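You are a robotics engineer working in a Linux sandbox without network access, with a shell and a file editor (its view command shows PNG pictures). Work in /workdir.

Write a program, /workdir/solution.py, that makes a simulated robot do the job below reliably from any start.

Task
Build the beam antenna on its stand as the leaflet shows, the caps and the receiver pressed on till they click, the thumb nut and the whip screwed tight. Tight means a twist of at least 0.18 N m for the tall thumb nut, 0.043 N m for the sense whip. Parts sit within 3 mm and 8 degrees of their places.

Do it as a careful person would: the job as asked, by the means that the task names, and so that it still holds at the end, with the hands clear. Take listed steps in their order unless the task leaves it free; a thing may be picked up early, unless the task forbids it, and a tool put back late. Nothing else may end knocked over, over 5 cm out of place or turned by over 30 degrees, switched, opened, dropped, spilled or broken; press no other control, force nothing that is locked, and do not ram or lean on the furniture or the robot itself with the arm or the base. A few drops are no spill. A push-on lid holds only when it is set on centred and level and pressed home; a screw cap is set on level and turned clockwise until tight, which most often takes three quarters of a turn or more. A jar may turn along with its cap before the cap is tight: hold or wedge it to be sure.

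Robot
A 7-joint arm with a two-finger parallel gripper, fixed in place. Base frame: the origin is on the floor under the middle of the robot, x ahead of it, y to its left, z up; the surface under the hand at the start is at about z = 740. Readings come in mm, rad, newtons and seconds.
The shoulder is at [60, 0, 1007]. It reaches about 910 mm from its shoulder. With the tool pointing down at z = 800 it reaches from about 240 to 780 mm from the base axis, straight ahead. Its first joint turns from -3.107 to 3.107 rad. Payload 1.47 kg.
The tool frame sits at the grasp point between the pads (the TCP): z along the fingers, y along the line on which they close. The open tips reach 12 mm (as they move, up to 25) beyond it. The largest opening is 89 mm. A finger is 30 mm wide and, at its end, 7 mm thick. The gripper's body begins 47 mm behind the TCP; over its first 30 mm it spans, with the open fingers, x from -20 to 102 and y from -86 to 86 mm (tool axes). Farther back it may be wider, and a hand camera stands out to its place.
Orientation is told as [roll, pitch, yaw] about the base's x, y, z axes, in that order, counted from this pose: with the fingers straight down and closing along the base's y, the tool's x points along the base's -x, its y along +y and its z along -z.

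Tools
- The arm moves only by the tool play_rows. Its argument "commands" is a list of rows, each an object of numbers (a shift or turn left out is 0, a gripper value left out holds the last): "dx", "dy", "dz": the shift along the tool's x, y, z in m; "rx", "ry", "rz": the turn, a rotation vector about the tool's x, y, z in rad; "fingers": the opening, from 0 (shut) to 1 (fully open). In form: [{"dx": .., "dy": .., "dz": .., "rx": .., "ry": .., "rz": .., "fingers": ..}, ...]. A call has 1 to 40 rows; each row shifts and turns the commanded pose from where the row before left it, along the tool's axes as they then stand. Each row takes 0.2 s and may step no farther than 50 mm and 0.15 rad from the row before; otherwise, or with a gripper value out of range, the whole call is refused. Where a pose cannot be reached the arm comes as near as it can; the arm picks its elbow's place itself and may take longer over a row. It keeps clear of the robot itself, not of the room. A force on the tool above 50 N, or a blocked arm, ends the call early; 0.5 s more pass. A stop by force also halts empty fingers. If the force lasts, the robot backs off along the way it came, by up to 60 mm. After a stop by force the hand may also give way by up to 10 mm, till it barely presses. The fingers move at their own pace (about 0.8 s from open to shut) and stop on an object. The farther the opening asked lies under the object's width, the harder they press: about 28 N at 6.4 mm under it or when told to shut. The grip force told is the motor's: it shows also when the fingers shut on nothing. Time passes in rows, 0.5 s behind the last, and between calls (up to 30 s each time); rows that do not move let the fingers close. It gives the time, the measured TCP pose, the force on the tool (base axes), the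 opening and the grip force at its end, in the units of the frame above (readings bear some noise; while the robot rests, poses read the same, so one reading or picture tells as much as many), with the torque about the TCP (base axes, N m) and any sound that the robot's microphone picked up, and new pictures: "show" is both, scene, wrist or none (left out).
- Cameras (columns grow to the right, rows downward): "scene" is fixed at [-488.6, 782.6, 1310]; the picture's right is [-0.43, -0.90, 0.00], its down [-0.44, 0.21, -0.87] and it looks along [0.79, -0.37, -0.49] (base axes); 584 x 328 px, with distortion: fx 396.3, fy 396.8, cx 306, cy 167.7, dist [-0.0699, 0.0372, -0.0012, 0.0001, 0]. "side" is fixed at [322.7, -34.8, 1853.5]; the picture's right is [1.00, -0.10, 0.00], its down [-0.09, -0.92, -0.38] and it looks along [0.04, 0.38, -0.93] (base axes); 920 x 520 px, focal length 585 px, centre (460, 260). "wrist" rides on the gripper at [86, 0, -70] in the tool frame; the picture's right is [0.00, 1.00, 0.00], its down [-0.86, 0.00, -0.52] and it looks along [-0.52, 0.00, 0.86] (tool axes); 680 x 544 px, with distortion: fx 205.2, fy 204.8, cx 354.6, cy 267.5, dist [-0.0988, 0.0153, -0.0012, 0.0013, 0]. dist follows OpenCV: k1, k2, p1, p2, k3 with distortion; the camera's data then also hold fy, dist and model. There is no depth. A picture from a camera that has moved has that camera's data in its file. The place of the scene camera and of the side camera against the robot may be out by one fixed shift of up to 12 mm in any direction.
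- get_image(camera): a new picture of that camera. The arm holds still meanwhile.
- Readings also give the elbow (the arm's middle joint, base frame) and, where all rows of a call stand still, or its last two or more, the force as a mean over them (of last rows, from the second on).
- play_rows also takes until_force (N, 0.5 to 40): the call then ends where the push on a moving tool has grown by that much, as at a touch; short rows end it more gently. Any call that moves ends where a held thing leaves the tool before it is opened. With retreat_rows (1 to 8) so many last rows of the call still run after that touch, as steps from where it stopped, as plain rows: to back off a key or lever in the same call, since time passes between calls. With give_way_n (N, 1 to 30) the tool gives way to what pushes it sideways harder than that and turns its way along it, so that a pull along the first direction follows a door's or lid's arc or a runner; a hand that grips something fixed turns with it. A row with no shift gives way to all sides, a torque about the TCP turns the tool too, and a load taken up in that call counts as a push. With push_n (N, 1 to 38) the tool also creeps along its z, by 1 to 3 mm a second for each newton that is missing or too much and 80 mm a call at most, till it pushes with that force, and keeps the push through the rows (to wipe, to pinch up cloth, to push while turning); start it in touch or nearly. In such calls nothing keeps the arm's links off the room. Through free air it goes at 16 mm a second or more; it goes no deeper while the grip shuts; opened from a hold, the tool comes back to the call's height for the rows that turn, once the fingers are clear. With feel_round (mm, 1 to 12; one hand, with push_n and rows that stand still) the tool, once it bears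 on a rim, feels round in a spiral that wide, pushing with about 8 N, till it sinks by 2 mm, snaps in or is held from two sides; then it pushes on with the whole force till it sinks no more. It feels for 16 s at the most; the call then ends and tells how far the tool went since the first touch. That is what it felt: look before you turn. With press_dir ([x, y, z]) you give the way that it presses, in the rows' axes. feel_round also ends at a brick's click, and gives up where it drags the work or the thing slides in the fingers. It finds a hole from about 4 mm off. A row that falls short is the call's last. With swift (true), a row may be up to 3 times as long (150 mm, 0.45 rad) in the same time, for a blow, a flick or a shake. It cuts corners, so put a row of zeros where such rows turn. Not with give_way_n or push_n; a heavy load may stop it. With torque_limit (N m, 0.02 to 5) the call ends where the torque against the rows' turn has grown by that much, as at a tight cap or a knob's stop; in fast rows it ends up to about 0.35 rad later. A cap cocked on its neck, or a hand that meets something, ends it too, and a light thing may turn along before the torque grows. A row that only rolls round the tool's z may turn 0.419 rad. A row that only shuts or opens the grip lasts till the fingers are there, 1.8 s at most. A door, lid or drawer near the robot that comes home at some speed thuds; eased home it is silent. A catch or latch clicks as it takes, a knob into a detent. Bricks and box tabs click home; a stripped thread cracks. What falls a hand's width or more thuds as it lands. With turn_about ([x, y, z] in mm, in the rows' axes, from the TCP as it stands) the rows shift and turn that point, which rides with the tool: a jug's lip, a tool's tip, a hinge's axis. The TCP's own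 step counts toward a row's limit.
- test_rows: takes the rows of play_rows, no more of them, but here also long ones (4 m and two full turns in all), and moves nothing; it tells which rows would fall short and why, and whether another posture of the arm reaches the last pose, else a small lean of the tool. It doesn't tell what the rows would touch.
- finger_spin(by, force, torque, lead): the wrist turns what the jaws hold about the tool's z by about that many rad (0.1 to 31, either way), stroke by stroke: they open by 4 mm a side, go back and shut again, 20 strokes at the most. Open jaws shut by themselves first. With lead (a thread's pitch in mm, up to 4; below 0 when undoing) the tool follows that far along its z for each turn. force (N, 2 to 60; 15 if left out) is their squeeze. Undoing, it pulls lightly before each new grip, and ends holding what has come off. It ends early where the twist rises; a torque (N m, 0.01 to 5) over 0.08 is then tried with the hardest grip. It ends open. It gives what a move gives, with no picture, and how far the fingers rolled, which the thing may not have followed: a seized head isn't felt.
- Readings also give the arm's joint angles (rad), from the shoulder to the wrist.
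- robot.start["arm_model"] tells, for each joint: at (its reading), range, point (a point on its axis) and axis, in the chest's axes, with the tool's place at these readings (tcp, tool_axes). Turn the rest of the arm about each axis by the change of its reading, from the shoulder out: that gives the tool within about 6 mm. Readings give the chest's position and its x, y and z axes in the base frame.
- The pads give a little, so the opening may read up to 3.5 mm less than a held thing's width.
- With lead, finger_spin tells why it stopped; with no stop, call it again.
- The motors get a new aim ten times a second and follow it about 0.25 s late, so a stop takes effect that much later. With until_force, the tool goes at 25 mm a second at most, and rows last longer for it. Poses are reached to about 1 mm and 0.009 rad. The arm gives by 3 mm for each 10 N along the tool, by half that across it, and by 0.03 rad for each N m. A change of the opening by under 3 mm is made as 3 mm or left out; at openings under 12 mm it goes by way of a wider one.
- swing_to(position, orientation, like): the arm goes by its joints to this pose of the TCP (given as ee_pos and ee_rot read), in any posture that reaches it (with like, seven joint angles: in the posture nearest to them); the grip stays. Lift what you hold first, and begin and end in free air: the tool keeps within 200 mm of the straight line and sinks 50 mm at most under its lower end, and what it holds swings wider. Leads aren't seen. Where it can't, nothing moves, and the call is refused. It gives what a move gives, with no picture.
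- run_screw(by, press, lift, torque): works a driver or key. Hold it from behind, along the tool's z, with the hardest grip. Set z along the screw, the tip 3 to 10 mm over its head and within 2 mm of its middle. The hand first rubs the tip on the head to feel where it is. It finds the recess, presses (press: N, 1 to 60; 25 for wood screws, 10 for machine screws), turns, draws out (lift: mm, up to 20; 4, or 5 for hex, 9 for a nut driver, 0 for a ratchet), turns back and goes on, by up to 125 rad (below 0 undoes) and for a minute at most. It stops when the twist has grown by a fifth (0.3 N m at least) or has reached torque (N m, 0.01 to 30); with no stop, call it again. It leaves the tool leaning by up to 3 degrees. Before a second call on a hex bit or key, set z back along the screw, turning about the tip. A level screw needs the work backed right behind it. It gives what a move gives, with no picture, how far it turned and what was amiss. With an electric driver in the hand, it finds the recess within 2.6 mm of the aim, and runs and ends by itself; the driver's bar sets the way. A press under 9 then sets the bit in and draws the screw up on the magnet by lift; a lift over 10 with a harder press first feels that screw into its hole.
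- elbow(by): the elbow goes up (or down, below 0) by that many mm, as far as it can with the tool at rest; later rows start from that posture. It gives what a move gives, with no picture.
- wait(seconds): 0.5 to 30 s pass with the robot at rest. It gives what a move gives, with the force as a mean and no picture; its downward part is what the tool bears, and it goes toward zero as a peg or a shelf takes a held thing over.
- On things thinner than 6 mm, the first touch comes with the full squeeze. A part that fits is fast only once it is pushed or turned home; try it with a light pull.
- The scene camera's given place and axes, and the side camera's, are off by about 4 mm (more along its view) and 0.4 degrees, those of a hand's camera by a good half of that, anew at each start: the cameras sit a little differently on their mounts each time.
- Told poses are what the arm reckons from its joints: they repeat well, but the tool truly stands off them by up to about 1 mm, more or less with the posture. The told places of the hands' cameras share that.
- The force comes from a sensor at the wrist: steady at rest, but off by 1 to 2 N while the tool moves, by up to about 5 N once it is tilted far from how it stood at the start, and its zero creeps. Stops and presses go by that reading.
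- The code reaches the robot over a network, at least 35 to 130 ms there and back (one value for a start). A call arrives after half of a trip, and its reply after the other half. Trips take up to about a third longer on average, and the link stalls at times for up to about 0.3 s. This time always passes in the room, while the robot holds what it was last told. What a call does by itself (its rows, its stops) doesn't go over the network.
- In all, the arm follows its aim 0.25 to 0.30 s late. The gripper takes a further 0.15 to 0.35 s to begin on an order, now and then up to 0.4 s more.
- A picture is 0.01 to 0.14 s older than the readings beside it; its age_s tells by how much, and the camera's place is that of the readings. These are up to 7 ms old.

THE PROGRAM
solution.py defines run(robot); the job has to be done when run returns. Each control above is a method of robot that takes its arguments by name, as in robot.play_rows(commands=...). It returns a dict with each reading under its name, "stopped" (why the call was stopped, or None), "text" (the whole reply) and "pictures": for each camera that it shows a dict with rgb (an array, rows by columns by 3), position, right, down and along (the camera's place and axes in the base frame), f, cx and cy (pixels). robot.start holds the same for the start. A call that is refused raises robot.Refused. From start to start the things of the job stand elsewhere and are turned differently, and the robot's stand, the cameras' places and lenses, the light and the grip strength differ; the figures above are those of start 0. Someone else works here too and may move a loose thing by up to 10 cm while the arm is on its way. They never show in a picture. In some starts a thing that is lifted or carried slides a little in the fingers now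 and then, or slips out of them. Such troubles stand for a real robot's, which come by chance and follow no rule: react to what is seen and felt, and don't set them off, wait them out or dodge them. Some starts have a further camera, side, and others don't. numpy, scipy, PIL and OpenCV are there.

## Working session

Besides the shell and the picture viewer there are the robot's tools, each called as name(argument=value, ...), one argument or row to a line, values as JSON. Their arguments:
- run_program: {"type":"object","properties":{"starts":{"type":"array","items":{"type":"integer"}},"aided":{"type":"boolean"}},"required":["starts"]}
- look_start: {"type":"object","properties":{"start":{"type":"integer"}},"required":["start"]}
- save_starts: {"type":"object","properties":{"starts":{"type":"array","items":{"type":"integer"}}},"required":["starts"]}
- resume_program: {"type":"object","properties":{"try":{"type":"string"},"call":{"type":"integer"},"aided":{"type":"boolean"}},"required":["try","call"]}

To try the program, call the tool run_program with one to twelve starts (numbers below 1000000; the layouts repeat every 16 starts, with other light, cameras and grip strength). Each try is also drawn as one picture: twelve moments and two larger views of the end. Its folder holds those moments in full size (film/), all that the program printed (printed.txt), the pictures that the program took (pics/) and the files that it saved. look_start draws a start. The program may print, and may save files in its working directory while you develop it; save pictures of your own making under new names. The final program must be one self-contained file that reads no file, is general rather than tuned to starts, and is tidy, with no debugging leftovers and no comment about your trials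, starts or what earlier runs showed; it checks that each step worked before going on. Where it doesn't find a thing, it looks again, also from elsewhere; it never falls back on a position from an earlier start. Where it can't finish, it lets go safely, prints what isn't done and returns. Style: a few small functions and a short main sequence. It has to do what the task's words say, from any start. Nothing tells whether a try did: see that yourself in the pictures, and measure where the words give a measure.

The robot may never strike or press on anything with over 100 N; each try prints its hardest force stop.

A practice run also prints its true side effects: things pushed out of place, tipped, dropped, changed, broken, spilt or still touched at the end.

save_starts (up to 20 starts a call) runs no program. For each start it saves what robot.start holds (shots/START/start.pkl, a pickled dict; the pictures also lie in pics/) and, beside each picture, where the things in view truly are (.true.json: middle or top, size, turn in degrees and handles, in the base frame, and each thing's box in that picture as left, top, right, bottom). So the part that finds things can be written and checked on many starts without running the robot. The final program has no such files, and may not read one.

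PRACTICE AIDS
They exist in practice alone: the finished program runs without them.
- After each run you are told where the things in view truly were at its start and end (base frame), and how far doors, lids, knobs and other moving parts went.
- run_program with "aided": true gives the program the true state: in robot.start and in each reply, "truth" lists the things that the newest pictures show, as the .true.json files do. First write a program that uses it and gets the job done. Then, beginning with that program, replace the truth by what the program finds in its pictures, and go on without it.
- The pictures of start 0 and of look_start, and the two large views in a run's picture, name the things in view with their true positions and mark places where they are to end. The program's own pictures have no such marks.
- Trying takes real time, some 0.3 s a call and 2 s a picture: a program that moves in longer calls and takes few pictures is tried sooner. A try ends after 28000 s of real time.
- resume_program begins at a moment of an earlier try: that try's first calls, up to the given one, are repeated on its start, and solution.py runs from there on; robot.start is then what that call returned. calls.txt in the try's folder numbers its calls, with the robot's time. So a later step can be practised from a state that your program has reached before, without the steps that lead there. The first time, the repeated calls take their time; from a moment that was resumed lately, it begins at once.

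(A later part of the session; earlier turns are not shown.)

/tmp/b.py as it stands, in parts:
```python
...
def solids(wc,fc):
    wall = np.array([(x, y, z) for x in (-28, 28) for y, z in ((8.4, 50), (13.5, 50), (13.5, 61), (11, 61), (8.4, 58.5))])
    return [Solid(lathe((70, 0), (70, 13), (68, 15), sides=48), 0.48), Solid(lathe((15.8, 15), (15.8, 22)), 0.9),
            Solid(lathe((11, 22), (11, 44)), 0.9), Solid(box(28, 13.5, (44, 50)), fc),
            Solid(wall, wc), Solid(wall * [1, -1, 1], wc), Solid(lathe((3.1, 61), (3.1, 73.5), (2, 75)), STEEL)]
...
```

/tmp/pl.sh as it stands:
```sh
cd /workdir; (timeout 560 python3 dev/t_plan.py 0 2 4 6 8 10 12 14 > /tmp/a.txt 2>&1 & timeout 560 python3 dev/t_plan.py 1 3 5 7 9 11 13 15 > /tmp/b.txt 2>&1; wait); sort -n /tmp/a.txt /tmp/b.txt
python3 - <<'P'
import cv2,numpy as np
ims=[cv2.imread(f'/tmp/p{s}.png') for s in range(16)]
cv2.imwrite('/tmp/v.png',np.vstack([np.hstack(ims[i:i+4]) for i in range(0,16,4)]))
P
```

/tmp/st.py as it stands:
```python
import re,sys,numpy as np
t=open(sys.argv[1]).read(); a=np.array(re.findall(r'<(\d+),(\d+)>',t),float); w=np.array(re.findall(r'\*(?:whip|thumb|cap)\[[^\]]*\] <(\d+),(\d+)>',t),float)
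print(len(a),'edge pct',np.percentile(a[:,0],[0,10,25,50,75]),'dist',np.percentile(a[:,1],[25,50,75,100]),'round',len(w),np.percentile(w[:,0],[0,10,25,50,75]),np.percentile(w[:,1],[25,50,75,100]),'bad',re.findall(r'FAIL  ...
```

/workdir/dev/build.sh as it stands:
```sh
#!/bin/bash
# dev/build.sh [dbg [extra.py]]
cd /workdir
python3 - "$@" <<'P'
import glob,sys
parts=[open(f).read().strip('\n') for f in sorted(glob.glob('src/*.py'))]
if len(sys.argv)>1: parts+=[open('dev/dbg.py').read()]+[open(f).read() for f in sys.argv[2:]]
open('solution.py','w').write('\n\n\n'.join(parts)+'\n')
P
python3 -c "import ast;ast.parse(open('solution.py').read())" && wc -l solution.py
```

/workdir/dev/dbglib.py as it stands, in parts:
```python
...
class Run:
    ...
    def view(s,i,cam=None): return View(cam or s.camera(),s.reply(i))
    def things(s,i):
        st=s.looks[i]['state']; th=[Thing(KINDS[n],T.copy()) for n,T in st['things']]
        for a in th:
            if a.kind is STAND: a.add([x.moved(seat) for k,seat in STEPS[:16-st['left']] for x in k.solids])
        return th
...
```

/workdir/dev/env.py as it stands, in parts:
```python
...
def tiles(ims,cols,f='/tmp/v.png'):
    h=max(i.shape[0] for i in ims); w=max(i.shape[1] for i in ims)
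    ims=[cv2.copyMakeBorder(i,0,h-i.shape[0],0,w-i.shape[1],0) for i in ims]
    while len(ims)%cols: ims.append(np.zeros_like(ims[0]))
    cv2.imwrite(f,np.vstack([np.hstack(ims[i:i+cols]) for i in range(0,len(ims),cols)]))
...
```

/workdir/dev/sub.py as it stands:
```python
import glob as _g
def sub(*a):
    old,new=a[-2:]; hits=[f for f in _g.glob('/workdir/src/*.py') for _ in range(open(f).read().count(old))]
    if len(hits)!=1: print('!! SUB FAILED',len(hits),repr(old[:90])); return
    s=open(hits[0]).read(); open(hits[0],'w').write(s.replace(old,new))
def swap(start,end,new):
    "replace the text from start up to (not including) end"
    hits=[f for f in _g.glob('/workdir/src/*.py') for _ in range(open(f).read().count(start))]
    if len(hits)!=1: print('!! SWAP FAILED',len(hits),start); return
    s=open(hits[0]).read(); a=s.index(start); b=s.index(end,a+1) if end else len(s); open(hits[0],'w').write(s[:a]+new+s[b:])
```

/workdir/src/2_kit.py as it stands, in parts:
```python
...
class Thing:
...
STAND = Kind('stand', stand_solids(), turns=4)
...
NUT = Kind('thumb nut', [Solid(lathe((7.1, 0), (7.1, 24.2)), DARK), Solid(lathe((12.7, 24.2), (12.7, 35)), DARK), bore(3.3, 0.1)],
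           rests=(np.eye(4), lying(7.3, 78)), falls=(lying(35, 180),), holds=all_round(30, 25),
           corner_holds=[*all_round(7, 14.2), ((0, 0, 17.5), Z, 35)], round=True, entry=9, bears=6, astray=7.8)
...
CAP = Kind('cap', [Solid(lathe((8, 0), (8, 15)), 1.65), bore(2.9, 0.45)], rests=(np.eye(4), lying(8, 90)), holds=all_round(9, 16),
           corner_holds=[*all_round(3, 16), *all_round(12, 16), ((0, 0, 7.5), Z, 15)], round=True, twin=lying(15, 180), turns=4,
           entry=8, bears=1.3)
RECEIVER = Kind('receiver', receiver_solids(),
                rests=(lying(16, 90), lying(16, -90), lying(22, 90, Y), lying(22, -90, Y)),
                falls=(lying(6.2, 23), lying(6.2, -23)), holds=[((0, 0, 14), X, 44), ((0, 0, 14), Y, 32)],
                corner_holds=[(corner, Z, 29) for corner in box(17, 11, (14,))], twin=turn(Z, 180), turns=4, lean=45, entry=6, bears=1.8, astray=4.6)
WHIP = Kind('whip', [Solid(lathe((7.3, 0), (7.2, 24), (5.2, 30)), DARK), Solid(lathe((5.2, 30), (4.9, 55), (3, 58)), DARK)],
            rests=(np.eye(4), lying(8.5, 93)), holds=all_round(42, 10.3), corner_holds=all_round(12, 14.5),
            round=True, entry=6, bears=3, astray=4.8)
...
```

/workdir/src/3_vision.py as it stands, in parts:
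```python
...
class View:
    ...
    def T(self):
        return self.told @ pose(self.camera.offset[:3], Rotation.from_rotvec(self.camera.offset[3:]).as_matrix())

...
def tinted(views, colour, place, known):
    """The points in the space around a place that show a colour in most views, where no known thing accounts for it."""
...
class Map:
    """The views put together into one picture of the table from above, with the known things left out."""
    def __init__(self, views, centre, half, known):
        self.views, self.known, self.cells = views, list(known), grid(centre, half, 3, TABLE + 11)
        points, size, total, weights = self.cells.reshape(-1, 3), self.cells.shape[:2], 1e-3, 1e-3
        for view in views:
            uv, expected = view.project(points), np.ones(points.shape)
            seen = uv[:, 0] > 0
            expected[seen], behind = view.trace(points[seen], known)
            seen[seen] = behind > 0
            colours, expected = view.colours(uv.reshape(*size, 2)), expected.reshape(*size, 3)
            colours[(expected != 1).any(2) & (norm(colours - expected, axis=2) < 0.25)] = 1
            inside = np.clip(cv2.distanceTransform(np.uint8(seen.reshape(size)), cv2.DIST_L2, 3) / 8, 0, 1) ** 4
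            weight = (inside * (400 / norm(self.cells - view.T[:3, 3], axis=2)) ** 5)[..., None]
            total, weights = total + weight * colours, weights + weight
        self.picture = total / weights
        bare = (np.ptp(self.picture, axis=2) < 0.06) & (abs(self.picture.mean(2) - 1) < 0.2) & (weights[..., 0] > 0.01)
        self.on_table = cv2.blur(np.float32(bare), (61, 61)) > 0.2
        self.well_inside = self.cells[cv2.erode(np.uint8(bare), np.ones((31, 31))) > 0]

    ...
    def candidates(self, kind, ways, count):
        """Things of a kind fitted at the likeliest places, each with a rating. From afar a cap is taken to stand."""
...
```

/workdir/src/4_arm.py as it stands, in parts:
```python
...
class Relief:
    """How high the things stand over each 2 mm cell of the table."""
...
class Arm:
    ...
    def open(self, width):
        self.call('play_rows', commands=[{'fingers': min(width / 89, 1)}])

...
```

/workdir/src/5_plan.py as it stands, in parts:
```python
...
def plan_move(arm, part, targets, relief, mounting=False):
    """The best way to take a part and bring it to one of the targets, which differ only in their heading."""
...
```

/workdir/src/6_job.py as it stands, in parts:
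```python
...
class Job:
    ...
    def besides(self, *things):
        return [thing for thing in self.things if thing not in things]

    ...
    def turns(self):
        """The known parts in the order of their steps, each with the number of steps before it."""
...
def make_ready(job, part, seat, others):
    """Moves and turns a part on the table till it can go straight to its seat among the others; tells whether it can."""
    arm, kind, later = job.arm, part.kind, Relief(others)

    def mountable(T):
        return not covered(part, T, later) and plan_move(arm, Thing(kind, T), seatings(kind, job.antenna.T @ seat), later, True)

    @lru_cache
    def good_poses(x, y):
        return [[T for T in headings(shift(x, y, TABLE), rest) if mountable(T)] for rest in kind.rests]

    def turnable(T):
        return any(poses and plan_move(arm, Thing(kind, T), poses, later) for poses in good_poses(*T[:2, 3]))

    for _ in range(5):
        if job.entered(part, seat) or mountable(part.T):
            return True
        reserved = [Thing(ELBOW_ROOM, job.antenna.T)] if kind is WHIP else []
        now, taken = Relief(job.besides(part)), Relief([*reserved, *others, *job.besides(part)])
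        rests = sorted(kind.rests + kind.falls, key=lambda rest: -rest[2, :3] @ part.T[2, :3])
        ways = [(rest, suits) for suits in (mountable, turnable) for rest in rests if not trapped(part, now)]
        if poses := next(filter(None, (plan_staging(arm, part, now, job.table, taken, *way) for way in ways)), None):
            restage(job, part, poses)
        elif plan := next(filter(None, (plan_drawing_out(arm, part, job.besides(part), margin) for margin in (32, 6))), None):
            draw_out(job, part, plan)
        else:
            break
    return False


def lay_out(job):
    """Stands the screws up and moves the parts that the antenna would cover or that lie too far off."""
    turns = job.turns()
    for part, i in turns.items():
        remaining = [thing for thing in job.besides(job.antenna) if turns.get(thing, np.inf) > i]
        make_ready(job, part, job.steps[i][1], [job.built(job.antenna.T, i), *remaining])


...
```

```bash
cd /workdir; python3 - <<'E'
exec(open('/workdir/dev/sub.py').read())
sub("""    arm, kind, later = job.arm, part.kind, Relief(others)

""","""    arm, kind, now, later = job.arm, part.kind, Relief(job.besides(part)), Relief(others)

""")
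sub("plan_move(arm, Thing(kind, T), poses, later) for poses in good_poses","plan_move(arm, Thing(kind, T), poses, now) for poses in good_poses")
sub("now, taken = Relief(job.besides(part)), Relief([*reserved, *others, *job.besides(part)])","taken = Relief([*reserved, *others, *job.besides(part)])")
E
bash /tmp/pl.sh > /tmp/pl_after.txt; python3 /tmp/st.py /tmp/pl_after.txt
python3 - <<'E'
exec(open('/workdir/dev/sub.py').read())
sub("    for part, i in turns.items():","    for part, i in reversed(turns.items()):")
E
bash /tmp/pl.sh > /tmp/pl_rev.txt; python3 /tmp/st.py /tmp/pl_rev.txt;  sed 's/ s-\?[0-9]* d[0-9.]*//g; s/ w[0-9]*\]/]/g' /tmp/pl_rev.txt | cut -c1-420
```

```text
123 edge pct [ 71. 120. 152. 192. 213.] dist [ 63.5 132.  248.5 731. ] round 76 [ 71.   113.5  143.5  192.   210.25] [ 60.   143.   246.25 731.  ] bad [] lines 16
119 edge pct [ 86. 136. 164. 198. 211.] dist [ 88. 150. 249. 852.] round 75 [111.  125.6 163.  202.  213. ] [ 81. 153. 282. 852.] bad [] lines 16
 0 25+9s *whip[r722 t30/63] <182,251> *receiver[r504 t30/37] <152,155> *cap[r785 t23/23] <137,137> *cap[r721 t8/7] <112,154> *cap[r771 t15/15] <206,172> *purple[r716 t0/0] <170,175> *blue[r907 t38/38] <142,180> *thumb[r656 t8/7] <202,150> *thumb[r554 t23/55] <202,7> | receiver[r554 t15/8] sq[2]
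 1 17+7s *whip[r483 t38/56] <202,133> *receiver[r710 t0/0] <217,179> *cap[r795 t15/15] <192,131> *cap[r300 t8/8] <215,443> *cap[r565 t0/0] <157,283> *green[r560 t0/0] <214,106> *thumb[r445 t38/41] <202,45> | cap[r603 t0/0] receiver[r578 t53/37] sq[2]
 2 12+7s *whip[r730 t0/0] <240,110> *whip[r630 t45/48] <240,8> *cap[r497 t0/0] <210,55> *cap[r510 t0/0] <239,377> *orange[r606 t0/0] <195,46> *thumb[r643 t38/40] <224,26> | receiver[r530 t53/37] sq[2]
 3 20+10s *whip[r529 t45/48] <123,60> *receiver[r608 t8/7] <206,58> *cap[r751 t15/15] <211,247> *cap[r614 t0/0] <227,83> *cap[r600 t0/0] <209,408> *orange[r572 t0/0] <167,128> *thumb[r362 t15/63] <206,183> | cap[r531 t0/0] cap[r661 t0/0] receiver[r583 t60/30] sq[3]
 4 14+9s *whip[r707 t8/8] <198,103> *whip[r610 t38/56] <198,8> *receiver[r588 t0/0] <210,67> *cap[r600 t0/0] <201,89> *cap[r555 t0/0] <233,411> *blue[r548 t0/0] <128,185> *thumb[r363 t38/41] <205,123> | receiver[r523 t53/37] sq[2]
 5 13+8s *whip[r757 t38/56] <174,124> *receiver[r537 t0/0] <230,583> *cap[r795 t15/15] <122,333> *cap[r596 t0/0] <207,554> *purple[r533 t0/0] <152,111> *orange[r829 t30/30] <206,231> *blue[r578 t0/0] <260,38> *thumb[r587 t23/56] <128,24> | receiver[r564 t52/37] sq[2]
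 6 21+12s *whip[r696 t45/48] <145,13> *receiver[r682 t38/30] <136,144> *cap[r795 t23/22] <124,297> *cap[r575 t0/0] <209,369> *green[r640 t0/0] <197,92> *blue[r862 t30/30] <86,385> *thumb[r772 t38/41] <188,253> | receiver[r566 t8/16] sq[2]
 7 20+12s *whip[r594 t38/55] <217,691> *receiver[r686 t30/37] <163,219> *cap[r479 t0/0] <199,464> *cap[r649 t0/0] <148,153> *cap[r547 t0/0] <241,433> *yellow[r849 t30/30] <156,410> *blue[r600 t0/0] <176,308> *thumb[r369 t15/63] <200,254> | receiver[r529 t15/8] sq[2]
 8 14+9s *whip[r637 t30/63] <161,67> *receiver[r625 t0/0] <236,375> *cap[r819 t23/22] <203,167> *cap[r916 t45/45] <195,852> *cap[r606 t0/0] <114,133> *orange[r826 t15/15] <242,234> *red[r536 t0/0] <200,114> *thumb[r665 t23/55] <155,78> | receiver[r637 t60/30] sq[3]
 9 14+12s *whip[r445 t38/56] <160,200> *receiver[r463 t0/0] <193,198> *cap[r481 t0/0] <202,87> *cap[r571 t0/0] <149,371> *green[r697 t0/0] <185,156> *orange[r850 t30/30] <163,139> *thumb[r508 t30/48] <181,241> | cap[r520 t0/0] receiver[r528 t60/30] sq[3]
10 31+8s *whip[r653 t0/0] <219,396> *whip[r525 t45/48] <219,8> *receiver[r749 t8/7] <194,147> *receiver[r648 t15/52] <194,10> *cap[r787 t8/7] <121,281> *cap[r703 t0/0] <165,203> *orange[r772 t8/7] <209,86> *blue[r584 t0/0] <190,106> *thumb[r765 t15/15] <111,160> *thumb[r608 t15/63] <111,7> | cap[r736 t0/0] cap[r552 t0/0] receiver[r648 t15/8] sq[2]
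11 13+8s *whip[r513 t30/63] <206,133> *receiver[r715 t8/7] <211,216> *cap[r757 t8/8] <148,131> *cap[r451 t0/0] <242,410> *cap[r555 t0/0] <200,130> *green[r490 t0/0] <214,144> *thumb[r448 t23/56] <208,233> | receiver[r566 t53/37] sq[2]
12 11+7s *whip[r324 t45/48] <228,343> *cap[r631 t0/0] <226,326> *cap[r542 t0/0] <242,184> *green[r615 t0/0] <193,94> *orange[r758 t8/7] <195,89> *thumb[r468 t38/40] <219,13> | receiver[r567 t45/45] sq[3]
13 12+7s *whip[r574 t30/63] <151,236> *receiver[r679 t8/7] <163,232> *cap[r775 t8/8] <197,132> *cap[r528 t0/0] <231,100> *yellow[r511 t0/0] <201,47> *orange[r865 t30/30] <136,400> *thumb[r591 t23/55] <198,37> | receiver[r472 t53/37] sq[2]
14 11+7s *whip[r580 t38/55] <187,79> *receiver[r696 t0/0] <217,117> *cap[r765 t8/7] <216,120> *cap[r578 t0/0] <208,58> *green[r781 t15/15] <261,202> *yellow[r538 t0/0] <243,125> *thumb[r585 t30/48] <211,79> | receiver[r583 t53/37] sq[2]
15 12+7s *whip[r309 t45/48] <169,313> *receiver[r667 t0/0] <198,28> *cap[r590 t0/0] <171,167> *cap[r500 t0/0] <210,170> *purple[r626 t0/0] <195,49> *green[r843 t30/30] <193,211> *orange[r833 t23/22] <172,380> *thumb[r640 t45/33] <221,34> | receiver[r662 t45/45] sq[3]
```

```bash
cd /workdir; cat dev/lastlooks.py; python3 dev/lastlooks.py 041_start28:468,-74,764 041_start33:497,89,773 041_start42:578,366,813 041_start47:517,6,813; for s in 28 33; do tail -n 400 runs/041_start$s/log.txt | grep "cands\|STUDY\|search" | tail -8 | cut -c1-200; done
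```

```text
# dev/lastlooks.py RUN:x,y,z ... -> the nearest of the last views on that place
exec(open('/workdir/dev/dbglib.py').read())
ims=[]
for a in sys.argv[1:]:
    n,p=a.split(':'); p=np.array([float(x) for x in p.split(',')]); r=Run(n); N=len(r.looks)
    vs=[(i,r.view(i)) for i in range(N-14,N)]; vs=[(i,v) for i,v in vs if v.project(p[None])[0,0]>0]
    i,v=min(vs,key=lambda e:norm(e[1].T[:3,3]-p)); ims.append(raw(v,p,130,400,text=f'{n} look {i}'))
tiles(ims,4)
 772 1621.8        search cap 0.78 [293.9 241.5 739.4] y33.7 t0.0 moved [-0.43  0.31 -0.  ] TRUTH err [-0.14  0.54 -0.19] yaw 122.0
 797 1653.0        search cap 0.74 [363.1 304.8 739.2] y-122.6 t0.0 moved [-0.04  0.55 -0.  ] TRUTH err [-0.86 -0.22 -0.36] yaw -81.0
 838 1711.9    cands cap
 849 1730.8    cands cap 0.09:[134.2 -469.8 740.0] y-170.3 t0.0 0.07:[159.4 -495.9 740.0] y-104.3 t0.0 0.06:[166.6 -499.3 748.0] y-110.3 t90.0
 869 1770.5    cands cap 0.20:[290.4 -643.7 740.0] y-177.5 t0.0 0.14:[287.6 -651.1 748.0] y174.6 t90.0 0.08:[197.1 -382.2 748.0] y178.6 t90.0
 880 1791.4    cands cap 0.14:[79.9 -510.8 740.0] y179.1 t0.0 0.08:[53.5 -509.4 740.0] y100.0 t0.0 0.08:[80.8 -485.8 740.0] y167.1 t0.0
 899 1830.9    cands cap 0.07:[201.5 -433.6 748.0] y-8.3 t90.0 0.06:[200.7 -440.7 740.0] y-4.8 t0.0 0.04:[209.8 -692.2 740.0] y-103.9 t0.0
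 910 1854.5    cands cap 0.04:[177.5 -512.7 748.0] y172.7 t90.0 0.03:[197.7 -472.4 748.0] y172.3 t90.0 0.01:[154.7 -486.6 748.0] y-178.9 t90.0
 146  308.3        search boom 0.57 [343.0 91.6 740.1] y-91.1 t0.4 moved [ 0.28  0.47 -0.03] TRUTH err [0.43 0.64 0.07] yaw -91.0
 163  335.2        search thumb nut 0.83 [436.7 165.4 740.0] y-173.4 t0.0 moved [ 0.72 -0.6   0.  ] TRUTH err [-0.28  0.4   0.45] yaw -76.0
 190  385.1    cands thumb nut 0.20:[482.5 671.8 740.0] y170.0 t0.0 0.10:[215.9 -188.5 747.3] y74.0 t78.0 0.10:[254.1 -603.4 747.3] y139.2 t78.0
 202  414.0    cands thumb nut 0.18:[243.6 295.1 747.3] y-170.3 t78.0 0.17:[212.6 -184.8 747.3] y77.3 t78.0 0.09:[240.6 -191.3 740.0] y14.7 t0.0
 221  459.1    cands thumb nut 0.18:[218.4 -335.5 747.3] y112.6 t78.0 0.11:[240.0 -321.7 740.0] y-14.2 t0.0 0.10:[236.1 544.1 747.3] y-82.3 t78.0
 233  483.4    cands thumb nut 0.14:[212.9 -336.4 747.3] y103.3 t78.0 0.10:[246.9 18.5 747.3] y-175.3 t78.0 0.09:[241.9 -270.2 740.0] y5.6 t0.0
 252  528.2    cands thumb nut 0.19:[466.6 688.2 747.3] y-2.9 t78.0 0.17:[210.8 -180.8 747.3] y79.7 t78.0 0.15:[203.5 216.1 740.0] y7.2 t0.0
 264  558.7    cands thumb nut 0.11:[249.1 54.8 747.3] y-5.9 t78.0 0.06:[527.3 125.8 747.3] y-58.4 t78.0 0.04:[218.0 -109.5 747.3] y118.8 t78.0
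```

View /tmp/v.png

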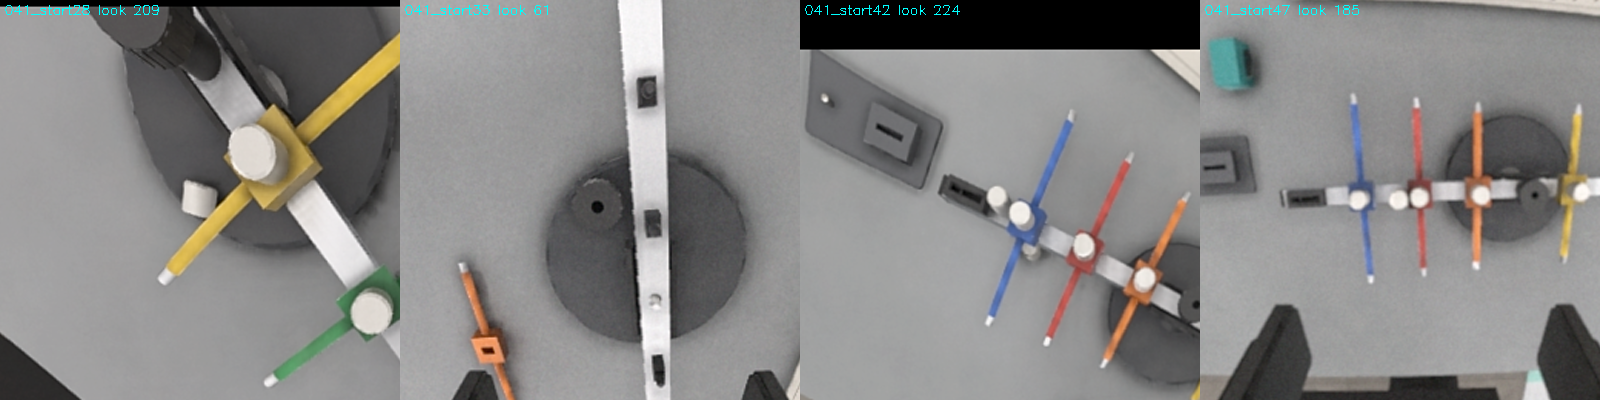

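```bash
cd /workdir; python3 - <<'E'
exec(open('/workdir/dev/sub.py').read())
sub("            seen[seen] = behind > 0\n","            seen[seen] = behind > -10\n")
E
cat dev/env.py; cat > /tmp/q.py <<'E'
exec(open('/workdir/dev/dbglib.py').read())
ims=[]
for n,kind,at in (('041_start28',CAP,(468,-74)),('041_start33',NUT,(497,89))):
    R=Run(n); N=len(R.looks); ends=[i for i in range(N-45,N) if R.looks[i]['by']=='look_closely' and R.looks[(i+1)%N]['by']=='look_round']
    for e in ends:
        views=[R.view(i) for i in range(e-7,min(e+6,N))]; known=R.things(e)
        ch=Map(views,(400,100),800,known); print(n,e,[(round(r,2),t.T[:3,3].round(),round(t.T[2,2],1)) for r,t in sorted(ch.candidates(kind,kind.rests,3),key=lambda e:-e[0])[:3]])
    ch=Map(views,at,150,known); ims.append(cv2.resize(np.uint8(np.clip(ch.picture[::-1,:,::-1]*130,0,255)),(400,400)))
tiles(ims,4)
E
python3 /tmp/q.py
```

```text
import sys,glob,time,pickle,json,os
os.environ['OMP_NUM_THREADS']='1'; os.environ['OPENBLAS_NUM_THREADS']='1'
for f in sorted(glob.glob('/workdir/src/*.py')): exec(compile(open(f).read(),f,'exec'))
np.set_printoptions(precision=2,suppress=True,linewidth=170); cv2.setNumThreads(1)
if 'tool_pose' not in globals():
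    def tool_pose(reply): return pose(reply['ee_pos'],Rotation.from_euler('xyz',reply['ee_rot']).as_matrix()@np.diag([-1.,1,-1]))
def truths(s):
    out={}
    for f in glob.glob(f'/workdir/shots/{s}/pics/*.true.json'):
        for t in json.load(open(f))['things']: out[t['name'],tuple(t['centre'])]=t
    return list(out.values())
def middle(th): return apply(th.T,(th.corners.min(0)+th.corners.max(0))/2)
def tiles(ims,cols,f='/tmp/v.png'):
    h=max(i.shape[0] for i in ims); w=max(i.shape[1] for i in ims)
    ims=[cv2.copyMakeBorder(i,0,h-i.shape[0],0,w-i.shape[1],0) for i in ims]
    while len(ims)%cols: ims.append(np.zeros_like(ims[0]))
    cv2.imwrite(f,np.vstack([np.hstack(ims[i:i+cols]) for i in range(0,len(ims),cols)]))
def over(view,things,others=(),size=400,half=None,text='',at=None,focus=None):
    os_=[o for t in things for o in outlines(t,[view],[*things,*others],focus)]
    uv=np.vstack([o.uv for o in os_]) if os_ else np.array([[340.,260]])
    c=(uv.min(0)+uv.max(0))/2 if at is None else view.project(np.array([at]))[0]
    half=half or max(np.ptp(uv,axis=0).max()/2+8,20); k=size/2/half
    M=np.array([[k,0,size/2-c[0]*k],[0,k,size/2-c[1]*k]])
    im=cv2.warpAffine((np.clip(view.image[:,:,::-1]*0.55,0,1)**0.8*255).astype(np.uint8),M,(size,size),flags=cv2.INTER_CUBIC)
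    for o in os_:
        for u,a in zip(o.uv,o.agreement()): cv2.circle(im,tuple((M@np.r_[u,1]).round().astype(int)),1,(0,255,255) if a>0.4 else (0,0,255),-1)
    cv2.putText(im,text,(4,14),0,0.45,(255,255,0),1)
    return im
041_start28 185 [(np.float64(0.09), array([ 134., -470.,  740.]), np.float64(1.0)), (np.float64(0.07), array([ 159., -496.,  740.]), np.float64(1.0)), (np.float64(0.06), array([ 167., -499.,  748.]), np.float64(0.0))]
041_start28 198 [(np.float64(0.14), array([  80., -511.,  740.]), np.float64(1.0)), (np.float64(0.08), array([  81., -486.,  740.]), np.float64(1.0)), (np.float64(0.08), array([  53., -509.,  740.]), np.float64(1.0))]
041_start28 211 [(np.float64(0.06), array([ 690., -133.,  756.]), np.float64(0.0)), (np.float64(0.04), array([ 177., -513.,  748.]), np.float64(0.0)), (np.float64(0.03), array([ 198., -472.,  748.]), np.float64(0.0))]
041_start33 37 [(np.float64(0.6), array([557.,  41., 748.]), np.float64(0.2)), (np.float64(0.43), array([520.,  38., 748.]), np.float64(0.2)), (np.float64(0.2), array([500., 107., 762.]), np.float64(0.2))]
041_start33 50 [(np.float64(0.39), array([553.,  49., 749.]), np.float64(0.1)), (np.float64(0.14), array([ 213., -336.,  747.]), np.float64(0.2)), (np.float64(0.11), array([498., 108., 762.]), np.float64(0.2))]
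041_start33 63 [(np.float64(0.28), array([537.,  59., 749.]), np.float64(0.1)), (np.float64(0.2), array([527.,  94., 748.]), np.float64(0.2)), (np.float64(0.17), array([520.,  66., 740.]), np.float64(1.0))]
```

View /tmp/v.png

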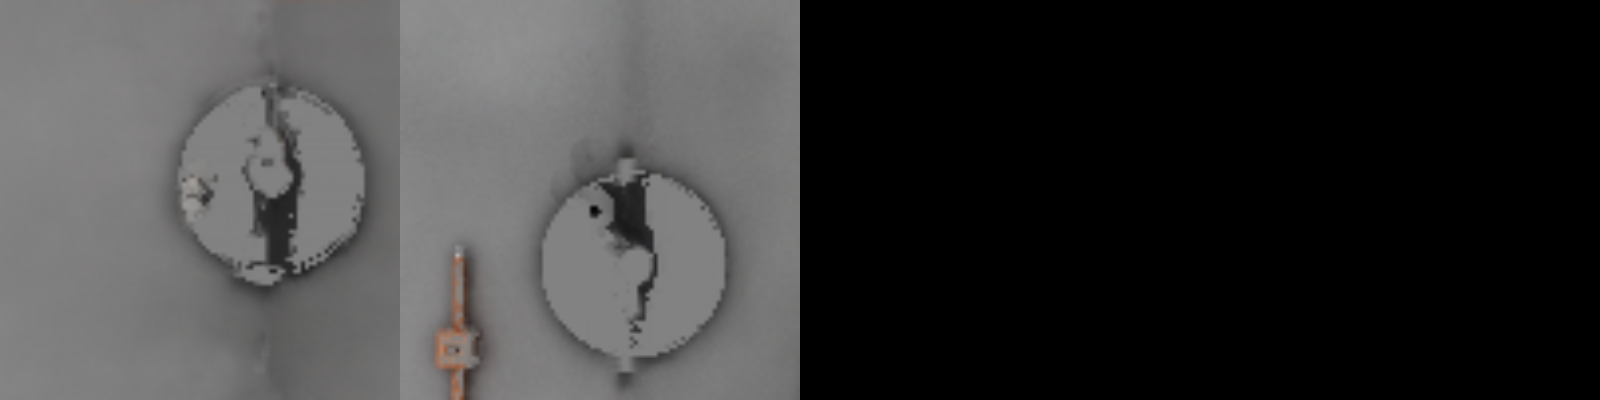

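```bash
cd /workdir; python3 - <<'E'
exec(open('/workdir/dev/sub.py').read())
sub("            seen[seen] = behind > -10\n","            seen[seen] = behind > 0\n")
E
cat > /tmp/q.py <<'E'
exec(open('/workdir/dev/dbglib.py').read())
from scipy.cluster.hierarchy import fclusterdata
for n,kind in (('041_start28',CAP),('041_start42',CAP),('041_start47',CAP),('041_start33',NUT),('042_start59',CAP),('042_start59',WHIP),('042_start59',RECEIVER),('041_start32',CAP)):
    R=Run(n); N=len(R.looks); ends=[i for i in range(N-32,N) if R.looks[i]['by']=='look_closely' and R.looks[(i+1)%N]['by']=='look_round']
    for e in ends[:2]:
        views=[R.view(i) for i in range(e-7,min(e+6,N))]; known=R.things(e); a=[t for t in known if t.kind is STAND][0]; t0=time.time()
        p=tinted(views,kind.solids[0].colour,a.T[:3,3],known); q=p[::len(p)//3000+1]
        c=fclusterdata(q,5*(len(p)//3000+1),'distance') if len(q)>1 else np.ones(len(q))
        print(n,kind.name,e,len(p),f'{time.time()-t0:.0f}s',[(int((c==k).sum()),q[c==k].mean(0).round().tolist()) for k in sorted(set(c),key=lambda k:-(c==k).sum())[:4]])
E
python3 /tmp/q.py
```

```text
041_start28 cap 185 3 11s [(1, [699.0, -300.0, 773.0]), (1, [702.0, -297.0, 782.0]), (1, [519.0, -108.0, 833.0])]
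041_start28 cap 198 1 10s [(1, [522.0, 84.0, 833.0])]
041_start42 cap 195 22 8s [(19, [578.0, 367.0, 820.0]), (1, [573.0, 234.0, 830.0]), (1, [573.0, 228.0, 833.0]), (1, [576.0, 144.0, 830.0])]
041_start42 cap 208 17 7s [(15, [579.0, 367.0, 819.0]), (1, [567.0, 144.0, 833.0]), (1, [573.0, 228.0, 833.0])]
041_start47 cap 156 37 9s [(29, [521.0, 6.0, 836.0]), (2, [522.0, 46.0, 833.0]), (1, [700.0, -302.0, 785.0]), (1, [706.0, -308.0, 788.0])]
041_start47 cap 169 36 10s [(30, [521.0, 6.0, 836.0]), (2, [517.0, 42.0, 833.0]), (1, [745.0, 103.0, 803.0]), (1, [769.0, 106.0, 836.0])]
041_start33 thumb nut 37 8555 18s [(1769, [209.0, -15.0, 776.0]), (278, [495.0, 91.0, 781.0]), (118, [233.0, -106.0, 836.0]), (95, [666.0, 23.0, 745.0])]
041_start33 thumb nut 50 14873 16s [(2407, [211.0, 111.0, 789.0]), (168, [210.0, -211.0, 814.0]), (150, [495.0, 91.0, 779.0]), (72, [306.0, 22.0, 861.0])]
042_start59 cap 176 0 8s []
042_start59 cap 187 0 8s []
042_start59 whip 176 10271 16s [(2073, [211.0, 206.0, 790.0]), (331, [202.0, -109.0, 791.0]), (92, [226.0, -229.0, 764.0]), (20, [196.0, 361.0, 864.0])]
042_start59 whip 187 5321 16s [(758, [222.0, -156.0, 759.0]), (416, [203.0, -62.0, 781.0]), (390, [209.0, 332.0, 849.0]), (274, [204.0, 269.0, 765.0])]
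042_start59 receiver 176 4 4s [(3, [538.0, 238.0, 845.0]), (1, [538.0, 265.0, 839.0])]
042_start59 receiver 187 4 4s [(2, [538.0, 234.0, 845.0]), (1, [538.0, 265.0, 836.0]), (1, [505.0, 229.0, 842.0])]
041_start32 cap 109 0 5s []
041_start32 cap 117 3 5s [(1, [645.0, 488.0, 767.0]), (1, [645.0, 482.0, 776.0]), (1, [117.0, 647.0, 752.0])]
```

```bash
cd /workdir; dev/build.sh dbg
```

```text
1539 solution.py
```

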